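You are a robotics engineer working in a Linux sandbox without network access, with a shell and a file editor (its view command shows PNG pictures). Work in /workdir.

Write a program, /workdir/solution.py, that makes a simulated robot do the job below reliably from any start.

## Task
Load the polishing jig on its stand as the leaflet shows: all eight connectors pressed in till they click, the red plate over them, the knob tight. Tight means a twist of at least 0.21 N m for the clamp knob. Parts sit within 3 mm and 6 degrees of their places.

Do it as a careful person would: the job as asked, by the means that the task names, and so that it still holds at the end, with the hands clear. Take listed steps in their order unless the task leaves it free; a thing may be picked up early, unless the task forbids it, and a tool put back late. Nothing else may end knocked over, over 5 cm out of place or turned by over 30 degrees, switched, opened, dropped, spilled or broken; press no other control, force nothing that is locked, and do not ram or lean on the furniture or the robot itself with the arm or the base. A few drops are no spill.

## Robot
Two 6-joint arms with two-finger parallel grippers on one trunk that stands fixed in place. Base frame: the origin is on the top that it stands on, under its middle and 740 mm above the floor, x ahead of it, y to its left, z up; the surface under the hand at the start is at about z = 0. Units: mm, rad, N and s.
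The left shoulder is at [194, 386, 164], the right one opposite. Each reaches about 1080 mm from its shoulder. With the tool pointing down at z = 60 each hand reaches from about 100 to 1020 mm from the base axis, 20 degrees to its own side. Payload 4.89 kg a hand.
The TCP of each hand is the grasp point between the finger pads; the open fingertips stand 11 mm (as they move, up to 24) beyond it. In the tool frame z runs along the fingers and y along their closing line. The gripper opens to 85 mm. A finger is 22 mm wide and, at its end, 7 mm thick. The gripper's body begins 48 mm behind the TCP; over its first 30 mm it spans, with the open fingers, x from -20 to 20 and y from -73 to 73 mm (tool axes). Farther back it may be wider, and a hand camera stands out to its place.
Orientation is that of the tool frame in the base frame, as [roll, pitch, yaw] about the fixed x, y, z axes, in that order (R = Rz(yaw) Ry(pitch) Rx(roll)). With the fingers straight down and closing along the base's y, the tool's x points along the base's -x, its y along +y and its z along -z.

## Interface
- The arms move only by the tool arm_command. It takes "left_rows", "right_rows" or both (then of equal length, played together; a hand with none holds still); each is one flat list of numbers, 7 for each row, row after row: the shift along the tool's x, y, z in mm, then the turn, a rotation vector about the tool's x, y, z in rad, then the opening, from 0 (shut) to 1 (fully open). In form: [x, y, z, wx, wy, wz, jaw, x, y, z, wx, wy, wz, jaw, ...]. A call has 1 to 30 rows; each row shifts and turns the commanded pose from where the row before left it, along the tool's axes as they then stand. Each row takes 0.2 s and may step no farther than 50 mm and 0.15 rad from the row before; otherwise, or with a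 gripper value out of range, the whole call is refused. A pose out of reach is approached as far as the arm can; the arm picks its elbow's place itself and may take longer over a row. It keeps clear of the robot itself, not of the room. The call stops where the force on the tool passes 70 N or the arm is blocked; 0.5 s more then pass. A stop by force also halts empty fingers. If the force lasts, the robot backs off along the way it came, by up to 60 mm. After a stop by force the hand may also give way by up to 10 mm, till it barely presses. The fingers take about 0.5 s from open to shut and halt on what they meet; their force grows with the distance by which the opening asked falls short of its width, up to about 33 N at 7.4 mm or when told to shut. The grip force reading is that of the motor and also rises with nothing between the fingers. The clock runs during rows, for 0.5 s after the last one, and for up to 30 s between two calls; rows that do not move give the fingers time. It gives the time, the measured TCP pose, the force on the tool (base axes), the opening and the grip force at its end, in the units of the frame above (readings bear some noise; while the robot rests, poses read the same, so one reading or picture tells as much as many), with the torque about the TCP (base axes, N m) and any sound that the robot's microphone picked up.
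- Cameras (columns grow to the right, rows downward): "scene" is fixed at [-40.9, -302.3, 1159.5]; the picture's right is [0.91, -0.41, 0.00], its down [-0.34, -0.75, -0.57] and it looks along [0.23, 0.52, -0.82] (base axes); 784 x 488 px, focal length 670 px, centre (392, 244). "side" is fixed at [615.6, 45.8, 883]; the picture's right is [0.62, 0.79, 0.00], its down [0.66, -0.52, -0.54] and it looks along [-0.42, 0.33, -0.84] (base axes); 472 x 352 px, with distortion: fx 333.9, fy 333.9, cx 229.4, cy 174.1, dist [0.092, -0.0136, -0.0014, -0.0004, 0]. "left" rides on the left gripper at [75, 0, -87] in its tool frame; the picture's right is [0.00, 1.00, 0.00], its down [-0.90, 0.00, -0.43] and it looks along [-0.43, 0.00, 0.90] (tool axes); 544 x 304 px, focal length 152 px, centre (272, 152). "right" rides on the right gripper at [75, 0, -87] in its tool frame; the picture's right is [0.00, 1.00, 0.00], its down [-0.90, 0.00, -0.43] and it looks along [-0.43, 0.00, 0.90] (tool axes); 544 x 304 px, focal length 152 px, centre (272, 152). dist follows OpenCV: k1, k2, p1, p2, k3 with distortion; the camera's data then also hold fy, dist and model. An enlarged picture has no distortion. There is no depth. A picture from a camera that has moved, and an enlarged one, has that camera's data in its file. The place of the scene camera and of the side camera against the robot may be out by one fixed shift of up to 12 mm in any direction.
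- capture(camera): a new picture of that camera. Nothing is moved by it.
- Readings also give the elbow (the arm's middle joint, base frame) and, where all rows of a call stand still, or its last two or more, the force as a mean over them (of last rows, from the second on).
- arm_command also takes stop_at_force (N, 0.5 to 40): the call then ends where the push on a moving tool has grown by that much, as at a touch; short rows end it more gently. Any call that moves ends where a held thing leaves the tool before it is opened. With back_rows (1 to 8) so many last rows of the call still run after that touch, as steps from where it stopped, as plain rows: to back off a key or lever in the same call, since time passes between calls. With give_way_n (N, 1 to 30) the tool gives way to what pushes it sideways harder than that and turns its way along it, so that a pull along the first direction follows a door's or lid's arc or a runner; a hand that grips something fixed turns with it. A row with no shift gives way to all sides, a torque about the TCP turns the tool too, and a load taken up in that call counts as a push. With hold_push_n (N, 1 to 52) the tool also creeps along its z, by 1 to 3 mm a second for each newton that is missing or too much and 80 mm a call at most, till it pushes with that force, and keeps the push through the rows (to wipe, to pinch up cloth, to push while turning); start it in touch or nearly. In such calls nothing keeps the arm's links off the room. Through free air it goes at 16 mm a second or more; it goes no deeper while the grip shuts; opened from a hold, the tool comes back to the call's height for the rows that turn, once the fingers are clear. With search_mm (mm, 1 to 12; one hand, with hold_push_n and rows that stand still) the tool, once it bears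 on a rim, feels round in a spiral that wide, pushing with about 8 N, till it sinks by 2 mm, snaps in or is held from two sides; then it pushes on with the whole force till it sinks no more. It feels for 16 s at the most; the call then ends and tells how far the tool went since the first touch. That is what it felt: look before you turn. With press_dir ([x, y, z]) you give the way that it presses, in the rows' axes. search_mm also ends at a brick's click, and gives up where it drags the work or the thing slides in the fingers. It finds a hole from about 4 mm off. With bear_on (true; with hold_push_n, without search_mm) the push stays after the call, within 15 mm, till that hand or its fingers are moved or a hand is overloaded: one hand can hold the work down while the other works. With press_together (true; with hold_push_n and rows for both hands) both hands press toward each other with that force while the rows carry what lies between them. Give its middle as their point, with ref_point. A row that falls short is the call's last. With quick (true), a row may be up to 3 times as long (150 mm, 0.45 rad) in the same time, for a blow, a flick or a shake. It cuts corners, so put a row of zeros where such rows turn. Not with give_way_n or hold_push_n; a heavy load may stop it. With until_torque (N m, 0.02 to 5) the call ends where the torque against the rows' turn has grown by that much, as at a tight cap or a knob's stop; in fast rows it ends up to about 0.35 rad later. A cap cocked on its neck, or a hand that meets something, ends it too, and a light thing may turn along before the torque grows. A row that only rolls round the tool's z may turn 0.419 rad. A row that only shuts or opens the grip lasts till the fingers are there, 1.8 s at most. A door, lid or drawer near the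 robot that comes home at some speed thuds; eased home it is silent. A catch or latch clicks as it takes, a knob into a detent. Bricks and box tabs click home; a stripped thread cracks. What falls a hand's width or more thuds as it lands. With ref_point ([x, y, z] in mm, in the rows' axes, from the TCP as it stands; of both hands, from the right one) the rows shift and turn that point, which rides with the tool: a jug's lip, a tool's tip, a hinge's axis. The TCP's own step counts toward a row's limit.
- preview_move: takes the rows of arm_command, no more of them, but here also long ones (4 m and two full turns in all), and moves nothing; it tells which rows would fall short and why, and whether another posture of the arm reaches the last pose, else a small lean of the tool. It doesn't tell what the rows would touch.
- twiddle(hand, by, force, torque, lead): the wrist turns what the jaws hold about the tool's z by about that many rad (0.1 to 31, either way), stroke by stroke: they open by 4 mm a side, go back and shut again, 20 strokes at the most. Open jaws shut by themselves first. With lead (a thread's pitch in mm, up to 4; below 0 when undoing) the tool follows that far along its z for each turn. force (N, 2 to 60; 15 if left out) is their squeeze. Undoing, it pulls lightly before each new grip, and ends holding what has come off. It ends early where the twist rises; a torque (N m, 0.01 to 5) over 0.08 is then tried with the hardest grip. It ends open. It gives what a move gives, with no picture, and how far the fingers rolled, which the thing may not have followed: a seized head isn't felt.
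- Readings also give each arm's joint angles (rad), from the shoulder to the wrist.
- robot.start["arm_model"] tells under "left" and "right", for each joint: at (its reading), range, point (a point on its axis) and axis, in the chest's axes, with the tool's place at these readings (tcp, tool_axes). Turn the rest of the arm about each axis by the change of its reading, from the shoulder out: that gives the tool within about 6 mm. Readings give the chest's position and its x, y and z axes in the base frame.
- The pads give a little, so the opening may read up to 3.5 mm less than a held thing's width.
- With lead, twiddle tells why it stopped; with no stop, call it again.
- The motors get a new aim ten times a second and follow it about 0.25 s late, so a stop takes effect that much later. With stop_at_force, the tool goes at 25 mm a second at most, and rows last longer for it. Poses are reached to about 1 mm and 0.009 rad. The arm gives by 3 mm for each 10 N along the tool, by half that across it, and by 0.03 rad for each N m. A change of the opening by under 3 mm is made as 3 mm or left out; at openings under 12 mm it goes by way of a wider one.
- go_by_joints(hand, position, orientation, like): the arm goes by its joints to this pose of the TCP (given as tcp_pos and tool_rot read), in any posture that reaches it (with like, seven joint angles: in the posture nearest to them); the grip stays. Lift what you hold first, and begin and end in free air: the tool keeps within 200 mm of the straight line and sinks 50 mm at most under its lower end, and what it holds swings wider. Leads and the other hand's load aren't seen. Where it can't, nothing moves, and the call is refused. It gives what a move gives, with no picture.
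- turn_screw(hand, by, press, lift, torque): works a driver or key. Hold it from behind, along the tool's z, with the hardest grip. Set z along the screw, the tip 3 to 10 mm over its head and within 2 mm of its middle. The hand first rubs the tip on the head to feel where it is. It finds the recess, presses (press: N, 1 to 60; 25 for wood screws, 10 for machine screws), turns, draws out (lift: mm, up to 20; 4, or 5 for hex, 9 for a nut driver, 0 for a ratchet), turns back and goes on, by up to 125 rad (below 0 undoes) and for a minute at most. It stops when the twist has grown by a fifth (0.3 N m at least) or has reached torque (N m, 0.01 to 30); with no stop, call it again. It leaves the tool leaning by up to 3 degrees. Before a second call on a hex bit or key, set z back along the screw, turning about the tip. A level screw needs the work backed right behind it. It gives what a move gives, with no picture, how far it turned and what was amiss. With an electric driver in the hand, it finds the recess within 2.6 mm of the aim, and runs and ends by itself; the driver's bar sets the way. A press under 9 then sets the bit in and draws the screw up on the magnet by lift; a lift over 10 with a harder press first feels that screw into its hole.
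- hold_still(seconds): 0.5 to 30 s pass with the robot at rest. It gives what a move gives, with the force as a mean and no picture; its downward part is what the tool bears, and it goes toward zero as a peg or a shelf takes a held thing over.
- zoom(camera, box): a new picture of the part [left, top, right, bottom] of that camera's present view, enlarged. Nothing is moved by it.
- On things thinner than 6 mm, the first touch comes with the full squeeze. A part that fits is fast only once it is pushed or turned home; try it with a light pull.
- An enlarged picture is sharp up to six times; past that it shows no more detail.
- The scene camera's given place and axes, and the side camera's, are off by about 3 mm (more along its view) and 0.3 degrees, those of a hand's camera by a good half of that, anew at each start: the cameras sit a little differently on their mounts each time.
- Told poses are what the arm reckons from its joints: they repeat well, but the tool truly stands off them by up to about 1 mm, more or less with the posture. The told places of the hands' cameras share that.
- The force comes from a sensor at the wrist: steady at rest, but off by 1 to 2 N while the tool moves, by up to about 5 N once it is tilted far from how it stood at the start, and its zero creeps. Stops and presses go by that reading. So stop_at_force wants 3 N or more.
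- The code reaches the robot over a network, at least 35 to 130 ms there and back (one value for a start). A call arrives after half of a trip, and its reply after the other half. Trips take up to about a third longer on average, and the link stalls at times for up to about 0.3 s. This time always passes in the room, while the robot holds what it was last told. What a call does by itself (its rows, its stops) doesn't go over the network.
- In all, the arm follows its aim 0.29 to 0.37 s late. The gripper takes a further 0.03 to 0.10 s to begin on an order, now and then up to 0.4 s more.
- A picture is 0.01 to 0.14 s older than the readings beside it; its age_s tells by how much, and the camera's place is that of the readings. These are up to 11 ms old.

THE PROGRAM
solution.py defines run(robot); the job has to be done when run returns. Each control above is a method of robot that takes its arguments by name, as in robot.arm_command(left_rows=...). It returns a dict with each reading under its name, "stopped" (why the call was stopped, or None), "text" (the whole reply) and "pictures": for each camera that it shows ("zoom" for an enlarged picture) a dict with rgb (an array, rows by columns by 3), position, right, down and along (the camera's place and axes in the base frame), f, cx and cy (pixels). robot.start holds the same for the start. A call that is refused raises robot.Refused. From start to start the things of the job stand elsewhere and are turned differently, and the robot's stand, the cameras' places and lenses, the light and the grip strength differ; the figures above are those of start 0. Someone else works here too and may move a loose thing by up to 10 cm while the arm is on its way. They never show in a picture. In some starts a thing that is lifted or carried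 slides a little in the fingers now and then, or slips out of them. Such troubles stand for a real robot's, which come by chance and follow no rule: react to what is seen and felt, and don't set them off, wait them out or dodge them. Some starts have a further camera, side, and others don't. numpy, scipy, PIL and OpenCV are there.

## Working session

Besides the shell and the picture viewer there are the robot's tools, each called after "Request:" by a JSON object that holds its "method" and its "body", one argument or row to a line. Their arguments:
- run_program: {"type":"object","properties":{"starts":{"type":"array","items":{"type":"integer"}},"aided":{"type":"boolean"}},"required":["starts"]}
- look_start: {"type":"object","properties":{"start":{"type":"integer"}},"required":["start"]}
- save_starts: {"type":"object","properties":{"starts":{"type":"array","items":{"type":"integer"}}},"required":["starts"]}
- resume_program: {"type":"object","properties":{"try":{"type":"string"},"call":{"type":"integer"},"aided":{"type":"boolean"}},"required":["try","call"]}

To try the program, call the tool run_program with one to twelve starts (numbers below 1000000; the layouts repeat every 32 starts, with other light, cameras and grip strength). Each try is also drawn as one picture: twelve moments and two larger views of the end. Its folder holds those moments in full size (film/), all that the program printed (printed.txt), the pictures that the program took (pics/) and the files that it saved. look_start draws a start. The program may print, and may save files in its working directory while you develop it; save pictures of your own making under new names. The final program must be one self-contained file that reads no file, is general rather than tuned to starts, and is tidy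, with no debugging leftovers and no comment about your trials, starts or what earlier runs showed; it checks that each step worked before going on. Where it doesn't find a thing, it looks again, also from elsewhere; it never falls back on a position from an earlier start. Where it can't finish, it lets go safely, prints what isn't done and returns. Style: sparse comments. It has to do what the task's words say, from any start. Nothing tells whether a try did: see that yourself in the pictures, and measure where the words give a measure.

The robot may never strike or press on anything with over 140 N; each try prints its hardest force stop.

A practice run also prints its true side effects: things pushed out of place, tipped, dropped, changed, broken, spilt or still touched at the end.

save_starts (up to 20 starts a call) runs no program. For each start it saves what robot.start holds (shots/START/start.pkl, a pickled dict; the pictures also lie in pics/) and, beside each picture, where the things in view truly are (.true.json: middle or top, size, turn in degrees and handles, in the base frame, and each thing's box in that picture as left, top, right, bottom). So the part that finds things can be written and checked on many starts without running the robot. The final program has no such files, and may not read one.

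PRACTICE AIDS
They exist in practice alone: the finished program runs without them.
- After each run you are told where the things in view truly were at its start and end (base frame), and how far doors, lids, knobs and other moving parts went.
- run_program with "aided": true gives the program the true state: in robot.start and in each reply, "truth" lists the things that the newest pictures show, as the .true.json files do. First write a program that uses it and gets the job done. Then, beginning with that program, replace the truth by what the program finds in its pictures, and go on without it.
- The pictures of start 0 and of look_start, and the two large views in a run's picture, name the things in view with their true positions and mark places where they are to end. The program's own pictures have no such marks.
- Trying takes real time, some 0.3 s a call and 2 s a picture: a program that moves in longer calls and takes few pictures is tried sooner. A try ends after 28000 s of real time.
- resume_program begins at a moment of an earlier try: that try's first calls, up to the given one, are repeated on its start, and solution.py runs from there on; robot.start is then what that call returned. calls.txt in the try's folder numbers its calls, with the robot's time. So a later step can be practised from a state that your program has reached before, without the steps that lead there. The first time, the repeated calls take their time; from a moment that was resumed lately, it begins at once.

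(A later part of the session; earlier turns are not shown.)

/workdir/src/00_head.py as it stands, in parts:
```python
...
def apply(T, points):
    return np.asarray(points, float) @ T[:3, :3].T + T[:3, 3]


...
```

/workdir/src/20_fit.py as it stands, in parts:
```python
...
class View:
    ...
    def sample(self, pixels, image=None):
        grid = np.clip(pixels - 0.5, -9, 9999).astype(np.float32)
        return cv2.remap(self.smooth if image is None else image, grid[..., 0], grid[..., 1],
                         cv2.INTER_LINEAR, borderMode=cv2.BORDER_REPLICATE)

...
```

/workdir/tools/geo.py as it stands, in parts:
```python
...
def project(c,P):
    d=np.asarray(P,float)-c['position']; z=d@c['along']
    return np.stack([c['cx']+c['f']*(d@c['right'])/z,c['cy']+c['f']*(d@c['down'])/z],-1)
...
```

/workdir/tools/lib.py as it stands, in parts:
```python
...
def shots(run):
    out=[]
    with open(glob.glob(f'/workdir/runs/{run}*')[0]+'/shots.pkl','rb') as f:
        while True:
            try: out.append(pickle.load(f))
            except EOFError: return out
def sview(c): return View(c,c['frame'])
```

```bash
cd /workdir; ls; ls runs runs/009_start1; wc -l src/*.py tools/*.py; cat src/00_head.py src/40_hand.py
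```

```text
exp1.py
out
pics
runs
shots
solution.py
src
start0
tools
runs:
003_start16
004_start3
005_start3
006_start3
007_start3
008_start3
009_start1

runs/009_start1:
calls.txt
film
film.png
log.txt
other.pkl
pics
printed.txt
shots.pkl
solution.py
   51 src/00_head.py
   68 src/10_shapes.py
   32 src/15_parts.py
  166 src/20_fit.py
  121 src/30_find.py
  102 src/40_hand.py
   29 tools/ba.py
   53 tools/ba2.py
   60 tools/base.py
   22 tools/dbg.py
   35 tools/geo.py
   26 tools/lib.py
   11 tools/mont.py
   14 tools/summ.py
   17 tools/t_spot.py
  807 total
"""Loads the polishing jig: jig on its stand, eight connectors, the red plate, the knob."""
from dataclasses import dataclass
from functools import cached_property

import cv2
import numpy as np
from scipy.spatial.transform import Rotation

PI = np.pi


def wrap(angle, period=2 * PI):
    return (angle + period / 2) % period - period / 2


def turn(vector):
    return Rotation.from_rotvec(vector).as_matrix()


def pose(position, rotation=np.eye(3)):
    T = np.eye(4)
    T[:3, :3], T[:3, 3] = rotation, position
    return T


def upright(x, y, z, yaw=0.0):
    return pose([x, y, z], turn([0, 0, yaw]))


def downward(x, y, z, yaw):
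    return pose([x, y, z], turn([0, 0, yaw]) @ turn([PI, 0, 0]))


def apply(T, points):
    return np.asarray(points, float) @ T[:3, :3].T + T[:3, 3]


def yaw_of(T):
    return np.arctan2(T[1, 0], T[0, 0])


def lean_of(T):
    return np.arccos(min(1.0, abs(T[2, 2])))


def nudged(T, step):
    """T shifted by step[:3] and turned about its own origin by step[3:], in the outer axes."""
    return pose(T[:3, 3] + step[:3], turn(step[3:]) @ T[:3, :3])


inv = np.linalg.inv


# ---------------------------------------------------------------- one arm and its hand

CAMERA_TILT = np.arcsin(0.4303)
CAMERA_MOUNT = pose([75, 0, -87.4], turn([0, -CAMERA_TILT, 0]) @ turn([0, 0, PI / 2]))
WRIST_OFFSET, WRIST_LINK, TOOL_LENGTH = 134.0, 100.0, 242.0
UPPER_ARM, FOREARM = 425.0, 392.0
FULL_OPENING = 85.0


def fingertips(opening):
    """How far the fingertips stand beyond the TCP."""
    return np.sqrt(57.15 ** 2 - (opening / 2 - 4.9) ** 2) - 32.6


def step_between(A, B):
    return np.r_[B[:3, 3] - A[:3, 3], Rotation.from_matrix(B[:3, :3] @ A[:3, :3].T).as_rotvec()]


def raised(T, height):
    return nudged(T, np.array([0, 0, height, 0, 0, 0.0]))


class Hand:
    def __init__(self, robot, name):
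        self.robot, self.name = robot, name
        model = robot.start["arm_model"][name]
        self.shoulder = np.array(model["point"][0]) + robot.start["chest position"]
        self.side = np.sign(model["axis"][0][2])
        self.mount = CAMERA_MOUNT
        self.camera_errors = []
        self.read(robot.start)
        self.aim, self.jaw = self.tcp, FULL_OPENING
        self.lens = robot.start["pictures"][name]

    def read(self, reply):
        rotation = Rotation.from_euler("xyz", reply[self.name + "_tool_rot"]).as_matrix()
        self.tcp = pose(reply[self.name + "_tcp_pos"], rotation)
        self.force = np.array(reply.get(self.name + "_mean force", reply[self.name + "_force"]))
        self.torque = np.array(reply[self.name + "_ft_torque"])
        self.opening = reply[self.name + "_opening"]
        self.reply = reply
        return reply

    def rows(self, path, step, swing):
        rows, last = [], self.aim
        for T in path:
            change, first = step_between(last, T), last
            n = int(max(np.linalg.norm(change[:3]) / step, np.linalg.norm(change[3:]) / swing)) + 1
            for i in range(1, n + 1):
                pose_i = nudged(first, change * i / n)
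                local = inv(last) @ pose_i
                rows.append([*local[:3, 3], *Rotation.from_matrix(local[:3, :3]).as_rotvec(),
                             min(1.0, self.jaw / FULL_OPENING)])
                last = pose_i
        return rows

    def play(self, rows, **options):
        flat = [float(v) for row in rows for v in row]
        return self.read(self.robot.arm_command(**{self.name + "_rows": flat}, **options))

    def move(self, *path, step=40.0, swing=0.14, **options):
        """Goes through the poses; False if the arm was stopped or fell short."""
        rows = self.rows(path, step, swing)
        for i in range(0, len(rows), 30):
            if self.play(rows[i:i + 30], **options)["stopped"]:
                self.aim = self.tcp
                return False
        miss = step_between(path[-1], self.tcp)
        arrived = np.linalg.norm(miss[:3]) < 3 and np.linalg.norm(miss[3:]) < 0.03
        self.aim = path[-1] if arrived else self.tcp
        return arrived

    def grip(self, opening):
        self.jaw = opening
        self.play(self.rows([self.aim], 1, 1))

    def rest(self, seconds=0.5):
        self.read(self.robot.hold_still(seconds=seconds))

    def can_follow(self, path):
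        rows = self.rows(path, 1e4, 1.5)
        flat = [float(v) for row in rows for v in row]
        return "short" not in self.robot.preview_move(**{self.name + "_rows": flat})["text"]

    def look(self, points=None):
        """A picture from the hand, enlarged to the given points if any."""
        if points is None:
            picture = self.robot.capture(camera=self.name)["pictures"][self.name]
        else:
            whole = View(self.lens, self.tcp @ self.mount)
            pixels = np.clip(whole.project(points), 0, whole.size)
            half = whole.size / 2 * np.clip((np.ptp(pixels, axis=0) + 6).__truediv__(whole.size).max(), 1 / 6, 1)
            middle = np.clip((pixels.min(0) + pixels.max(0)) / 2, half, whole.size - half)
            crop = [int(round(v)) for v in (*(middle - half), *(middle + half))]
            picture = self.robot.zoom(camera=self.name, box=crop)["pictures"]["zoom"]
        # The camera's told pose is steadier than the tool's, but off it by a fixed amount.
        told = told_frame(picture)
        self.camera_errors.append(step_between(told, self.tcp @ CAMERA_MOUNT))
        self.tcp = nudged(told, np.median(self.camera_errors, 0)) @ inv(CAMERA_MOUNT)
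        return View(picture, self.tcp @ self.mount)
```

```bash
cd /workdir; cat src/10_shapes.py src/15_parts.py src/20_fit.py
```

```text
# ---------------------------------------------------------------- shapes

MAT, DARK, METAL, WHITE, RED, BLUE, UNKNOWN, HOLE = range(8)
COLOURS = np.array([[115, 160, 135], [55, 55, 60], [150, 150, 150], [210, 210, 205],
                    [190, 45, 40], [40, 75, 170], [0, 0, 0]], float)


def box(sx, sy, z0, z1, colour, at=(0, 0)):
    ring = np.array([[1, 1], [-1, 1], [-1, -1], [1, -1]]) * [sx / 2, sy / 2] + at
    return np.c_[ring, np.full(4, z0)], np.c_[ring, np.full(4, z1)], colour


def rod(diameter, z0, z1, colour, at=(0, 0), top=None):
    n = 12 if diameter < 12 else 24 if diameter < 50 else 48
    angles = np.arange(n) * 2 * PI / n
    ring = np.c_[np.cos(angles), np.sin(angles)] / (1 + np.cos(PI / n))
    return (np.c_[ring * diameter + at, np.full(n, z0)],
            np.c_[ring * (top or diameter) + at, np.full(n, z1)], colour)


class Shape:
    """Convex solids of one colour each; those coloured HOLE are cut out of the others."""

    def __init__(self, *solids):
        normals, offsets, self.first, ends, faces, rims = [], [], [], [], [], []
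        for low, high, colour in solids:
            n, k = len(low), len(normals)
            self.first.append(k)
            sides = np.cross(np.roll(low, -1, 0) - low, high - low)
            sides /= np.linalg.norm(sides, axis=1)[:, None]
            normals += [*sides, [0, 0, -1], [0, 0, 1]]
            offsets += [*(sides * low).sum(1), -low[0, 2], high[0, 2]]
            for i in range(n):
                j = (i + 1) % n
                ends += [(low[i], low[j]), (high[i], high[j]), (low[j], high[j])]
                faces += [(k + i, k + n), (k + i, k + n + 1), (k + i, k + j)]
                rims += [colour == HOLE] * 3
        self.normals, self.offsets = np.array(normals, float), np.array(offsets, float)
        self.ends, self.faces, self.rims = np.array(ends), np.array(faces), np.array(rims)
        self.colours = np.array([s[2] for s in solids])
        self.corners = self.ends[:, 0]

    def cast(self, eye, rays):
        """Depth and colour of the first surface along each ray."""
        slope = rays @ self.normals.T + 1e-12
        depth = (self.offsets - self.normals @ eye) / slope
        enter = np.maximum.reduceat(np.where(slope < 0, depth, -np.inf), self.first, axis=1)
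        leave = np.minimum.reduceat(np.where(slope > 0, depth, np.inf), self.first, axis=1)
        solid = self.colours != HOLE
        start = enter[:, solid]
        for h in np.flatnonzero(~solid):
            inside = (enter[:, [h]] <= start + 1e-3) & (start < leave[:, [h]])
            start = np.where(inside, leave[:, [h]], start)
        start = np.where((start < leave[:, solid] - 1e-3) & (start > 0), start, np.inf)
        return start.min(1), self.colours[solid][start.argmin(1)]

    def outline(self, eye, spacing):
        """Points on the edges that may bound a colour as seen from eye, with their directions."""
        facing = self.normals @ eye > self.offsets
        ends = self.ends[(facing[self.faces[:, 0]] != facing[self.faces[:, 1]]) | self.rims]
        along = ends[:, 1] - ends[:, 0]
        length = np.linalg.norm(along, axis=1)
        count = np.maximum(1, np.round(length / spacing)).astype(int)
        edge = np.repeat(np.arange(len(ends)), count)
        share = np.concatenate([(np.arange(n) + 0.5) / n for n in count])
        return ends[edge, 0] + along[edge] * share[:, None], (along / length[:, None])[edge]


# ---------------------------------------------------------------- the parts

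PORTS = [(40 * np.cos(k * PI / 4), 40 * np.sin(k * PI / 4)) for k in range(8)]
SOCKETS = [(x, y) for y in (24, -24) for x in (-45, -15, 15, 45)]
STAND_FLOOR = 25.0
PORT_FLOOR, PORT_TOP, STUD_TOP = 8.0, 18.0, 69.0
SOCKET_FLOOR, SOCKET_TOP = 16.0, 25.0
BODY, CONNECTOR_LENGTH = 25.0, 55.0
HUB_TOP, KNOB_TOP = 22.0, 20.0


def connector_solids(at=(0, 0), z=0.0):
    return [box(9, 7.3, z, z + BODY, BLUE, at),
            rod(7.9, z + BODY, z + CONNECTOR_LENGTH, BLUE, at, top=3.4)]


# The jig's polished sides mirror the mat, so only its top face makes an outline.
JIG = Shape(box(120, 104, 7.5, PORT_FLOOR, METAL), rod(18, PORT_FLOOR, 32.5, METAL),
            rod(8, 32.5, STUD_TOP, METAL),
            *[box(15.4, 14.4, PORT_FLOOR, PORT_TOP, DARK, p) for p in PORTS],
            *[box(9.4, 8.4, PORT_FLOOR, PORT_TOP, HOLE, p) for p in PORTS])
STAND = Shape(box(175.3, 126.6, 0, 6, DARK), box(131.4, 115.6, 6, 30.3, DARK),
              box(121.2, 105.2, STAND_FLOOR, 30.3, HOLE))
PLATE = Shape(rod(102, 0, 4.2, RED), rod(28, 4.2, HUB_TOP, RED),
              *[rod(9.8, 0, 4.2, HOLE, p) for p in PORTS])
KNOB = Shape(rod(30, 5.3, KNOB_TOP, DARK), rod(20, 0, 5.3, DARK))
CONNECTOR = Shape(*connector_solids())
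HOLDER = Shape(box(131.6, 87.8, 0, 15.5, WHITE),
               *[box(16, 14.6, 15.5, SOCKET_TOP, WHITE, p) for p in SOCKETS],
               *[s for p in SOCKETS for s in connector_solids(p, SOCKET_FLOOR)])


# ---------------------------------------------------------------- pictures

class View:
    """A picture with its camera; blind lists the (shape, pose) that hide parts of it."""

    def __init__(self, picture, frame=None, blind=()):
        self.rgb, self.blind = picture["rgb"], list(blind)
        self.f, self.centre = picture["f"], np.array([picture["cx"], picture["cy"]])
        self.frame = told_frame(picture) if frame is None else frame
        self.size = np.array(self.rgb.shape[1::-1])
        self.smooth = cv2.GaussianBlur(self.rgb.astype(np.float32), (0, 0), 0.8)

    @cached_property
    def maps(self):
        return colour_maps(self.rgb)

    @property
    def eye(self):
        return self.frame[:3, 3]

    def project(self, points):
        local = apply(inv(self.frame), points)
        return self.centre + self.f * local[..., :2] / np.maximum(local[..., 2:], 1e-3)

    def rays(self, pixels):
        local = np.c_[(pixels - self.centre) / self.f, np.ones(len(pixels))]
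        return local @ self.frame[:3, :3].T

    def shows(self, pixels, margin=0):
        return ((pixels > margin) & (pixels < self.size - margin)).all(-1)

    def sample(self, pixels, image=None):
        grid = np.clip(pixels - 0.5, -9, 9999).astype(np.float32)
        return cv2.remap(self.smooth if image is None else image, grid[..., 0], grid[..., 1],
                         cv2.INTER_LINEAR, borderMode=cv2.BORDER_REPLICATE)

    def expected(self, pixels, things):
        """The colour that things, standing on the mat, would give at each pixel."""
        rays = self.rays(pixels)
        nearest, seen = np.full(len(rays), np.inf), np.full(len(rays), MAT)
        for shape, T in [*things, *self.blind]:
            depth, colour = shape.cast(apply(inv(T), self.eye), rays @ T[:3, :3])
            seen = np.where(depth < nearest, colour, seen)
            nearest = np.minimum(depth, nearest)
        return seen, nearest


def told_frame(picture):
    axes = np.c_[picture["right"], picture["down"], picture["along"]]
    return pose(picture["position"], Rotation.from_matrix(axes).as_matrix())


STEP = 0.5


class Edges:
    """Where a shape should show colour borders in a view, and the picture's contrast across them."""

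    def __init__(self, view, shape, T, others, reach):
        scale = view.f / apply(inv(view.frame), T[:3, 3])[2]
        points, along = shape.outline(apply(inv(T), view.eye), 5 / scale)
        pixels = view.project(apply(T, points))
        tangent = view.project(apply(T, points + 0.1 * along)) - pixels
        stretch = np.linalg.norm(tangent, axis=1)
        normal = tangent[:, ::-1] * [1, -1] / (stretch[:, None] + 1e-9)
        keep = view.shows(pixels, 4) & (stretch > 0.02 * scale)
        points, pixels, normal = points[keep], pixels[keep], normal[keep]

        across = np.array([-2, -0.1, 0.1, 2])[:, None, None]
        seen, depth = view.expected((pixels + across * normal).reshape(-1, 2), [(shape, T), *others])
        seen, depth = seen.reshape(4, -1), depth.reshape(4, -1)
        own = apply(inv(view.frame), apply(T, points))[:, 2]
        keep = ((seen[0] == seen[1]) & (seen[2] == seen[3]) & (seen[1] != seen[2])
                & (seen != UNKNOWN).all(0) & (depth[1:3].min(0) > own - 1.5))
        self.view, self.points, self.normal = view, points[keep], normal[keep]
        self.pixels, self.sides = pixels[keep], seen[1:3, keep].T

        change = COLOURS[self.sides[:, 1]] - COLOURS[self.sides[:, 0]]
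        black = (self.sides == DARK).any(1, keepdims=True)
        weight = change - np.where(black, 0.5, 0.85) * change.mean(1, keepdims=True)
        weight /= (weight * change).sum(1, keepdims=True)
        self.half = int(max(3, reach * scale) / STEP)
        offsets = np.arange(-self.half - 2, self.half + 3) * STEP
        grid = self.pixels[:, None] + offsets[:, None] * self.normal[:, None]
        aside = self.normal[:, None, ::-1] * [1, -1]
        self.contrast = np.zeros((len(grid), 2 * self.half + 1))
        self.brighter = np.zeros(len(grid))
        if len(grid):
            colour = sum(view.sample(grid + k * aside) for k in (-1.5, 0, 1.5)) / 3
            rise = colour[:, 4:] - colour[:, :-4]
            self.contrast = np.einsum("nkc,nc->nk", rise, weight)
            self.brighter = np.tanh(rise[:, self.half].mean(1) / 10)

    def shift(self, T):
        return ((self.view.project(apply(T, self.points)) - self.pixels) * self.normal).sum(1)

    def slopes(self, T, axes):
        steps = np.diag([0.1] * 3 + [1e-3] * 3)[axes]
        return np.stack([self.shift(nudged(T, s)) / s.sum() for s in steps], 1)

    def peaks(self):
        """The offset in pixels of the strongest border across each point, and whether it is clear."""
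        n = np.arange(len(self.contrast))
        best = self.contrast[:, 1:-1].argmax(1) + 1
        a, b, c = (self.contrast[n, best + k] for k in (-1, 0, 1))
        fine = np.clip(0.5 * (a - c) / np.minimum(a - 2 * b + c, -1e-9), -1, 1)
        return (best + fine - self.half) * STEP, (b > 0.07) & (b >= a) & (b >= c)


@dataclass
class Fit:
    T: np.ndarray
    score: float
    count: int


def fit(views, shape, T, others=(), reach=5.0, swing=0.1, loose=(3, 3, 1, 0, 0, 0.3)):
    """Moves a shape onto its edges in the views, searching reach mm and swing rad round T.

    loose gives how far each of the six ways to move is to be expected (0: not at all);
    score is the share of the shape's edges that were found in the end.
    """
    loose = np.array(loose, float)
    if reach:
        T = coarse_fit(views, shape, T, others, reach, swing)
    start, axes = T, np.flatnonzero(loose)
    score, count = 0.0, 0
    for width in (2.0, 1.2, 0.8, 0.6):
        edges = [Edges(view, shape, T, others, 0.8) for view in views]
        count = sum(len(e.points) for e in edges)
        if count < 12:
            return Fit(T, 0.0, count)
        offset, clear = (np.concatenate(x) for x in zip(*(e.peaks() for e in edges)))
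        # The last unknown is how far bright areas bleed into dark ones.
        slopes = np.vstack([np.c_[e.slopes(T, axes), e.brighter] for e in edges])
        moved = np.r_[T[:3, 3] - start[:3, 3],
                      Rotation.from_matrix(T[:3, :3] @ start[:3, :3].T).as_rotvec()]
        prior = np.diag(1 / np.r_[loose[axes], 0.3] ** 2)
        step = np.zeros(len(axes) + 1)
        for _ in range(5):
            weight = clear / (1 + ((offset - slopes @ step) / width) ** 2) ** 2
            step = np.linalg.solve(slopes.T * weight @ slopes + prior,
                                   slopes.T * weight @ offset - prior @ np.r_[moved[axes], 0])
        T = nudged(T, np.eye(6)[:, axes] @ step[:-1])
        score = np.mean(clear & (np.abs(offset - slopes @ step) < 1.2))
    return Fit(T, float(score), count)


def coarse_fit(views, shape, T, others, reach, swing):
    """The shift in x and y and the turn about z, on a grid, that put the most edges on borders."""
    radius = np.abs(shape.corners[:, :2]).max()
    shifts = np.linspace(-reach, reach, 21)
    swings = np.linspace(-swing, swing, 2 * int(min(7, swing * radius / 0.7)) + 1)
    swings -= swings.mean()
    grid = np.stack(np.meshgrid(shifts, shifts, swings), -1).reshape(-1, 3)
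    votes = -1e-3 * np.abs(grid).sum(1)
    for view in views:
        edges = Edges(view, shape, T, others, 1.5 * reach + swing * radius)
        if len(edges.points):
            strength = cv2.blur(np.clip(edges.contrast, 0, 0.25), (5, 1))
            index = np.rint(edges.slopes(T, [0, 1, 5]) @ grid.T / STEP).astype(int) + edges.half
            votes += np.take_along_axis(strength, np.clip(index, 0, 2 * edges.half), 1).sum(0)
    dx, dy, dyaw = grid[votes.argmax()]
    return nudged(T, np.array([dx, dy, 0, 0, 0, dyaw]))
```

```bash
cd /workdir; cat src/30_find.py tools/lib.py tools/dbg.py exp1.py
```

```text
# ---------------------------------------------------------------- spotting parts from afar

def ramp(x, low, high):
    return np.clip((x - low) / (high - low), 0, 1)


def colour_maps(rgb):
    """How much each pixel looks like each material, with the mat as the reference for the light."""
    image = cv2.GaussianBlur(rgb.astype(np.float32), (0, 0), 0.6) + 4
    r, g, b = cv2.split(image)
    green = (g > 1.15 * r) & (g < 2.2 * r) & (g > 0.95 * b) & (g > 70)
    usual = np.median(image[green], 0) if green.mean() > 0.01 else COLOURS[MAT]
    small = cv2.resize(np.dstack([image, np.ones_like(g)]) * green[..., None], None,
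                       fx=1 / 8, fy=1 / 8, interpolation=cv2.INTER_AREA)
    small = cv2.GaussianBlur(small, (0, 0), 7)
    local = (small[..., :3] + 0.02 * usual) / (small[..., 3:] + 0.02)
    image = image / cv2.resize(local, g.shape[::-1]) * COLOURS[MAT]
    r, g, b = np.moveaxis(np.log(image), 2, 0)
    light = image.mean(2) / COLOURS[MAT].mean()
    red = ramp(r - g, 0.25, 0.6)
    blue = ramp(b - g, 0.15, 0.4) * ramp(b - r, 0.4, 0.7)
    mat = ramp(g - r, 0.1, 0.22) * ramp(g - b, -0.03, 0.06) * ramp(light, 0.4, 0.55)
    grey = np.clip(1 - red - blue - mat, 0, 1)
    maps = dict(mat=mat, red=red, blue=blue, grey=grey, dark=grey * ramp(-light, -1.0, -0.7),
                pale=grey * ramp(light, 0.7, 1.0), shade=np.log(light))
    return {name: m.astype(np.float32) for name, m in maps.items()}


def circle(radius, n=16, phase=0.0):
    angles = np.arange(n) * 2 * PI / n + phase
    return radius * np.c_[np.cos(angles), np.sin(angles)]


def patch(sx, sy, n=7):
    x, y = np.meshgrid(np.linspace(-sx / 2, sx / 2, n), np.linspace(-sy / 2, sy / 2, n))
    return np.c_[x.ravel(), y.ravel()]


def border(sx, sy, n=9):
    points = patch(sx, sy, n)
    return points[(np.abs(points) > [sx / 2 - 0.01, sy / 2 - 0.01]).any(1)]


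@dataclass
class Part:
    """clues: (map, height, points that should have it, points that shouldn't, worst, best)."""
    name: str
    shape: Shape
    radius: float
    period: float
    yaws: int
    clues: list


NOWHERE = np.zeros((0, 2))
AROUND_PORTS = np.vstack([p + border(11, 10, 3) for p in np.array(PORTS)])
PARTS = {part.name: part for part in [
    Part("stand", STAND, 108, PI, 24, [
        ("dark", 15, patch(160, 110), NOWHERE, 0.4, 0.95),
        ("dark", 12, border(164, 114), border(192, 144), 0.2, 0.9),
        ("mat", 10, border(204, 156), NOWHERE, 0.0, 0.7)]),
    Part("jig", JIG, 80, PI, 24, [
        ("grey", 8, patch(108, 92), NOWHERE, 0.5, 0.9),
        ("mat", 8, border(132, 116), border(110, 94), 0.1, 0.9),
        ("shade", 14, np.vstack([circle(42, 8, PI / 8), circle(22, 8)]), AROUND_PORTS, 0.03, 0.4)]),
    Part("holder", HOLDER, 80, PI, 24, [
        ("pale", 15, np.vstack([patch(120, 8), border(122, 78)]), NOWHERE, 0.2, 0.7),
        ("blue", 36, np.array(SOCKETS), NOWHERE, 0.05, 0.6),
        ("mat", 10, border(150, 106), border(122, 78), 0.1, 0.8)]),
    Part("plate", PLATE, 52, PI / 4, 1, [
        ("red", 4, np.vstack([circle(15), circle(30), circle(46)]), circle(58), 0.4, 0.9),
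        ("mat", 2, circle(64), NOWHERE, 0.0, 0.7)]),
    Part("knob", KNOB, 16, 2 * PI, 1, [
        ("dark", 14, np.vstack([circle(5, 6), circle(11)]), NOWHERE, 0.5, 0.95),
        ("shade", 12, circle(23), circle(9), 0.2, 0.8),
        ("mat", 12, circle(26), NOWHERE, 0.1, 0.8)])]}
CELL = 2.5


def plan_grid(low, high, cell):
    xs, ys = (np.arange(a, b, cell) for a, b in zip(low, high))
    return np.stack(np.meshgrid(xs, ys), -1)


def flatten(view, image, grid, z):
    """An image of the view, laid on the level plane at height z; also where the view covers it."""
    pixels = view.project(np.dstack([grid, np.full(grid.shape[:2], z)]))
    return view.sample(pixels, image), view.shows(pixels)


def stencil(plus, minus, yaw):
    half = int(np.linalg.norm(np.vstack([plus, minus]), axis=1).max() / CELL) + 1
    kernel = np.zeros((2 * half + 1,) * 2, np.float32)
    for points, sign in ((plus, 1), (minus, -1)):
        i, j = (np.rint(points @ turn([0, 0, yaw])[:2, :2].T / CELL).astype(int) + half).T
        np.add.at(kernel, (j, i), sign / max(1, len(points)))
    return kernel


def spot(view, part, low, high, most=3):
    """The likeliest places (score, pose) of a part on the bench between two corners."""
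    grid = plan_grid(np.array(low) - part.radius, np.array(high) + part.radius, CELL)
    layers = []
    for name, z, *rest in part.clues:
        layer, covered = flatten(view, view.maps[name], grid, z)
        layers.append((layer * covered, *rest))
    yaws = np.arange(part.yaws) * part.period / part.yaws
    scores = np.ones((len(yaws), *grid.shape[:2]), np.float32)
    for score, yaw in zip(scores, yaws):
        for layer, plus, minus, worst, best in layers:
            value = cv2.filter2D(layer, -1, stencil(plus, minus, yaw), borderType=cv2.BORDER_CONSTANT)
            score *= ramp(value, worst, best) + 0.1 * ramp(value, best, 2 * best - worst)
    top = scores.max(0) * ((grid >= low) & (grid <= high)).all(2)
    found = []
    while len(found) < most and top.max() > 0.03:
        j, i = np.unravel_index(top.argmax(), top.shape)
        found.append((float(top[j, i]), upright(*grid[j, i], 0, yaws[scores[:, j, i].argmax()])))
        top[np.linalg.norm(grid - grid[j, i], axis=2) < max(40, part.radius)] = 0
    return found
import sys,pickle,glob,json,time,os; sys.path.insert(0,'/workdir/tools')
for _f in sorted(glob.glob('/workdir/src/*.py')): exec(compile(open(_f).read(),_f,'exec'))
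from geo import tile
np.set_printoptions(suppress=True,linewidth=200,precision=2)
NAMES={'eight-port jig':'jig','hold-down plate':'plate','clamp knob':'knob','connector holder':'holder'}
def truth(s):
    T={};con=set();leaf=set()
    for f in glob.glob(f'/workdir/shots/{s}/pics/*.true.json'):
        for t in json.load(open(f))['things']:
            if t['name'] in NAMES: T[NAMES[t['name']]]=(*t['centre'][:2],t['yaw'])
            if t['name']=='unpolished connector': con.add((*t['centre'][:2],t['yaw']))
    if 'holder' not in T and len(con)==8: T['holder']=tuple(np.mean(list(con),0))
    return T
def draw(v,shape,T,others=(),sc=1,im=None):
    e=Edges(v,shape,T,others,.8); im=cv2.resize(v.rgb,None,fx=sc,fy=sc) if im is None else im
    if not len(e.points): return im
    o,c=e.peaks()
    for p,k,oo in zip(e.pixels,c,o): cv2.circle(im,tuple(np.round((p*sc-.5)*8).astype(int)),6,(255,255,0) if k and abs(oo)<1.2 else (255,0,255),-1,cv2.LINE_AA,3)
    return im
def shots(run):
    out=[]
    with open(glob.glob(f'/workdir/runs/{run}*')[0]+'/shots.pkl','rb') as f:
        while True:
            try: out.append(pickle.load(f))
            except EOFError: return out
def sview(c): return View(c,c['frame'])


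import pickle as _pk, time as _time
np.set_printoptions(suppress=True, linewidth=200, precision=2)
SHOTS = []
def log(*a):
    with open('log.txt', 'a') as f: print(*[round(float(x), 3) if isinstance(x, (float, np.floating)) else x for x in a], file=f)
_look = Hand.look
def _look2(self, *a, **k):
    v = _look(self, *a, **k)
    d = dict(rgb=v.rgb, f=v.f, cx=v.centre[0], cy=v.centre[1], frame=v.frame, tcp=self.tcp, w=self.opening, hand=self.name, t=self.reply['time'], mount=self.mount)
    with open('shots.pkl', 'ab') as f: _pk.dump(d, f)
    SHOTS.append(1); v.n = len(SHOTS) - 1
    return v
Hand.look = _look2
_play = Hand.play
def _play2(self, rows, **o):
    r = _play(self, rows, **o)
    extra = {k: v for k, v in r.items() if not k.startswith(('left_', 'right_', 'chest', 'left joints', 'right joints')) and k not in ('text', 'time', 'pictures', 'truth') and v}
    log('  ', r['time'], self.name[0], len(rows), o or '', 'p', self.tcp[:3, 3], 'f', self.force, 'w', self.opening, extra or '')
    return r
Hand.play = _play2
def run(robot):
    L,R=Hand(robot,'left'),Hand(robot,'right')
    for h in (L,R): h.move(pose([*h.tcp[:2,3],330],h.tcp[:3,:3]))
    L.move(downward(380,100,330,PI))
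    R.move(downward(380,-250,330,PI))
    A=pose([360,-120,200],turn([PI/2,0,0])@downward(0,0,0,PI)[:3,:3])
    R.move(A); 
    L.move(downward(360,-80,330,-PI/2)); L.rest()
    for rot in (0,PI/2):
        R.move(A@pose([0,0,0],turn([0,0,rot]))); 
        for w in (8,30,85):
            R.grip(w); R.rest(); L.look(apply(R.tcp,[[70,70,30],[-70,-70,-100],[70,-70,-100],[-70,70,30]]))
            with open('other.pkl','ab') as f: _pk.dump((R.tcp,R.opening),f)
    L.move(downward(380,250,330,PI))
    R.move(A); R.move(downward(380,-250,330,PI))
    log(robot.capture(camera='right').keys())
    for h,P,yaws in((R,[287,-71],(PI,PI*1.5,PI*.9)),):
      for yaw in (PI*1.8,PI*1.35,PI*.9):
        for z,d in((330,-75),(200,0),(120,-75),(110,0)):
            T=downward(*P,z,yaw)@pose([d,0,0]); h.move(T); h.rest(); h.look(apply(upright(*P,0,PI/2),STAND.corners))
        h.move(raised(T,220))
    for yaw in(PI,PI*1.5):
        R.move(downward(330,130,100,yaw) if yaw>PI else downward(330,130,330,yaw)); R.rest(); R.look(apply(R.tcp,[[11,52,14],[11,-52,-25]]))
```

```bash
cd /workdir; cat tools/geo.py tools/ba2.py; cat > /tmp/a.py <<'E'
import sys; sys.path.insert(0,'/workdir/tools')
from lib import *
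S=shots('009')
O=[]
with open('runs/009_start1/other.pkl','rb') as f:
    while True:
        try:O.append(pickle.load(f))
        except EOFError:break
ims=[]
for s,(T,w) in zip(S[:6],O):
    v=sview(s)
    # rectify on tool plane
    rot=len(ims)>=3
    a,b=np.meshgrid(np.arange(-130,40,0.3),np.arange(-80,80,0.3))
    up=T[:3,:3].T@[0,0,1]
    if abs(up[0])>.9: P=np.dstack([np.full(a.shape,np.sign(up[0])*11),b,a])
    else: P=np.dstack([b,np.full(a.shape,np.sign(up[1])*(w/2+7)),a])
    im=v.sample(v.project(apply(T,P)),v.rgb).copy()
    im=np.clip((im/255.)**0.6*255,0,255).astype(np.uint8)
    for z in range(-120,40,20):
        x=int((z+130)/.3); cv2.line(im,(x,0),(x,im.shape[0]),(255,255,0),1) if z==0 else cv2.line(im,(x,0),(x,10),(255,255,0),1); cv2.putText(im,str(z),(x,22),0,.4,(255,255,0))
    for y in range(-60,80,20):
        yy=int((y+80)/.3); cv2.line(im,(0,yy),(10,yy),(255,255,0),1); cv2.putText(im,str(y),(12,yy+4),0,.4,(255,255,0))
    ims.append(im); print(up,w,v.f,s['rgb'].shape)
cv2.imwrite('out/a.png',np.vstack([np.hstack(ims[:3]),np.hstack(ims[3:])])[...,::-1])
E
python3 /tmp/a.py
```

```text
import numpy as np, cv2, pickle
from PIL import Image, ImageDraw
def project(c,P):
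    d=np.asarray(P,float)-c['position']; z=d@c['along']
    return np.stack([c['cx']+c['f']*(d@c['right'])/z,c['cy']+c['f']*(d@c['down'])/z],-1)
def ray(c,u):
    u=np.asarray(u,float)
    return ((u[...,0:1]-c['cx'])*c['right']+(u[...,1:2]-c['cy'])*c['down'])/c['f']+c['along']
def onplane(c,u,z):
    d=ray(c,u); return c['position']+d*((z-c['position'][2])/d[...,2:3])
def rect(c,cen,yaw,z,half,res):
    n=int(2*half/res); a=(np.arange(n)+.5)*res-half
    X,Y=np.meshgrid(a,-a); cs,sn=np.cos(yaw),np.sin(yaw)
    P=np.stack([cen[0]+cs*X-sn*Y,cen[1]+sn*X+cs*Y,np.full_like(X,z)],-1)
    u=(project(c,P)-.5).astype('f4')
    return cv2.remap(c['rgb'],u[...,0],u[...,1],cv2.INTER_CUBIC)
def grid(im,half,res,step=10,gain=1):
    im=Image.fromarray(np.clip(255*(im/255.)**(1/gain),0,255).astype('u1')); d=ImageDraw.Draw(im)
    for t in np.arange(-(half//step)*step,half,step):
        p=(t+half)/res
        for s in np.arange(-(half//step)*step,half,step):
            q=(s+half)/res; d.line([p-2,q,p+2,q],fill=(255,255,0)); d.line([p,q-2,p,q+2],fill=(255,255,0))
        d.text((p,0),f'{t:g}',fill=(255,0,0)); d.text((0,p),f'{-t:g}',fill=(255,0,0))
    return np.array(im)
def tile(ims,cols,path):
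    h=max(i.shape[0] for i in ims); w=max(i.shape[1] for i in ims)
    W=np.zeros((h*((len(ims)+cols-1)//cols),w*cols,3),'u1')
    for k,i in enumerate(ims): W[k//cols*h:k//cols*h+i.shape[0],k%cols*w:k%cols*w+i.shape[1]]=i
    Image.fromarray(W).save(path)
def side(c,cen,zc,half,res):
    n=int(2*half/res); a=(np.arange(n)+.5)*res-half
    X,Z=np.meshgrid(a,-a); d=np.array(cen[:2])-c['position'][:2]; d/=np.linalg.norm(d)
    P=np.stack([cen[0]+d[1]*X,cen[1]-d[0]*X,zc+Z],-1)
    u=(project(c,P)-.5).astype('f4')
    return cv2.remap(c['rgb'],u[...,0],u[...,1],cv2.INTER_CUBIC)
exec(open('tools/ba.py').read().split("if __name__")[0])
def plate(g): return Shape(rod(g['pd'],0,g['pt'],RED),rod(28,4,22,RED),*[rod(g['ph'],0,g['pt'],HOLE,np.array(p)*g['phr']/40) for p in PORTS])
def jig(g): return Shape(box(g['jx'],g['jy'],0,g['jt'],METAL),rod(18,8,32.5,METAL),rod(8,32,69,METAL),*[box(g['px'],g['py'],g['jt'],g['pz'],DARK,np.array(p)*g['pr']/40) for p in PORTS],*[box(g['hx'],g['hy'],g['jt']+.01,g['pz'],HOLE,np.array(p)*g['pr']/40) for p in PORTS])
def bundle(O,G,free,views,mount=np.zeros(6),iters=8):
    # views: id -> (picture, frame)
    names=list(O); P={n:O[n][1] for n in names}; G=dict(G); bleed=0
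    def fr(i,m): return views[i][1]@pose(m[:3],turn(m[3:]))
    for it in range(iters):
        J=[];r=[];w=[];tag=[]
        for k,n in enumerate(names):
            f=O[n][0]; sh=f(G); dsh={g:(f({**G,g:G[g]+.1}).ends-sh.ends)/.1 for g in free}
            for i in O[n][2]:
                v=View(views[i][0],fr(i,mount)); e=Edges(v,sh,P[n],(),1.5 if it<3 else .8)
                if not len(e.points): continue
                o,c=e.peaks()
                a=sh.ends[:,0]; d=sh.ends[:,1]-a
                t=np.clip(np.einsum('nek,ek->ne',e.points[:,None]-a,d)/(d*d).sum(1),0,1)
                ei=np.linalg.norm(a+t[...,None]*d-e.points[:,None],axis=2).argmin(1); t=t[np.arange(len(ei)),ei][:,None]
                Ji=np.zeros((len(o),len(free)+7+4*len(names)))
                for j,g in enumerate(free):
                    dp=dsh[g][ei,0]*(1-t)+dsh[g][ei,1]*t
                    Ji[:,j]=((v.project(apply(P[n],e.points+.1*dp))-e.pixels)*e.normal).sum(1)/.1
                for j in range(6):
                    s=np.eye(6)[j]*(.1 if j<3 else 1e-3); v.frame=fr(i,mount+s); Ji[:,len(free)+j]=e.shift(P[n])/s.sum()
                v.frame=fr(i,mount)
                Ji[:,len(free)+6]=e.brighter
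                Ji[:,len(free)+7+4*k:len(free)+11+4*k]=e.slopes(P[n],[0,1,2,5])
                sc=v.f/np.linalg.norm(v.eye-P[n][:3,3])
                J.append(Ji/sc); r.append(o/sc); w.append(c*1.); tag+= [(n,i)]*len(o)
        J=np.vstack(J);r=np.concatenate(r);w0=np.concatenate(w); x=np.zeros(J.shape[1])
        pr=np.r_[np.full(len(free),.05),np.full(3,.01),np.full(3,3e3),.1,np.tile([.001,.001,.1,1],len(names))]
        cur=np.zeros(len(pr)); cur[len(free):len(free)+6]=mount
        for k,n in enumerate(names): cur[len(free)+9+4*k]=P[n][2,3]
        for _ in range(6):
            w=w0/(1+((r-J@x)/(.8 if it<3 else .35))**2)**2; x=np.linalg.solve(J.T*w@J+np.diag(pr),J.T*w@r-pr*cur)
        for j,g in enumerate(free): G[g]+=x[j]
        mount=mount+x[len(free):len(free)+6]; bleed=x[len(free)+6]
        for k,n in enumerate(names): P[n]=nudged(P[n],np.eye(6)[:,[0,1,2,5]]@x[len(free)+7+4*k:len(free)+11+4*k])
    print('rms',np.sqrt(np.average((r-J@x)**2,weights=w)),'mount',mount[:3],mount[3:]*1e3,'bleed',bleed)
    print({g:round(float(G[g]),2) for g in free})
    for n in names: print(n,P[n][:3,3],np.degrees(yaw_of(P[n])).round(2))
    return G,P,mount
if __name__=='__main__':
    S=pickle.load(open('runs/005_start3/shots.pkl','rb'))
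    views={i:(S[i],nudged(told_frame(S[i]),-np.array([.3,-1.35,.1,-1.6e-3,-.55e-3,-.3e-3]))) for i in range(len(S))}
    O={'jig':(jig,upright(228,702,0.5,np.radians(63.74)),[0,1,2,3,10,11]),'plate':(plate,upright(374,669.5,0.3,np.radians(-82.5)),[12,13,14,15]),'stand':(stand,upright(251.5,469.2,0.5,np.radians(89.9)),[19,21,22,23]),'knob':(knob,upright(299.8,576.8,0,0),[18,16]),'holder':(holder,upright(313.1,233.4,0,np.radians(-122.5)),[29,30,31,32,33,34])}
    G,P,m=bundle(O,G,[g for g in G if g not in('jx','jy','pr')],views)
    ims=[]
    for n,(f,T,idx) in O.items():
        for i in idx:
            v=View(S[i],views[i][1]@pose(m[:3],turn(m[3:])))
            r=fit([v],f(G),P[n],loose=(3,3,1 if n!='knob' else 0,0,0,.3 if n!='knob' else 0)); print(n,i,r.T[:3,3]-P[n][:3,3],round(np.degrees(yaw_of(r.T)),2),round(r.score,2),r.count,sep=' ',end=' | ')
        print()
[-0.  1.  0.] 7.2 382.2 (304, 544, 3)
[-0.  1.  0.] 30.1 382.2 (304, 544, 3)
[-0.  1.  0.] 85.1 382.2 (304, 544, 3)
[ 1.  0. -0.] 7.6 300.2 (304, 544, 3)
[ 1.  0. -0.] 30.4 300.2 (304, 544, 3)
[ 1.  0. -0.] 85.1 300.2 (304, 544, 3)
```

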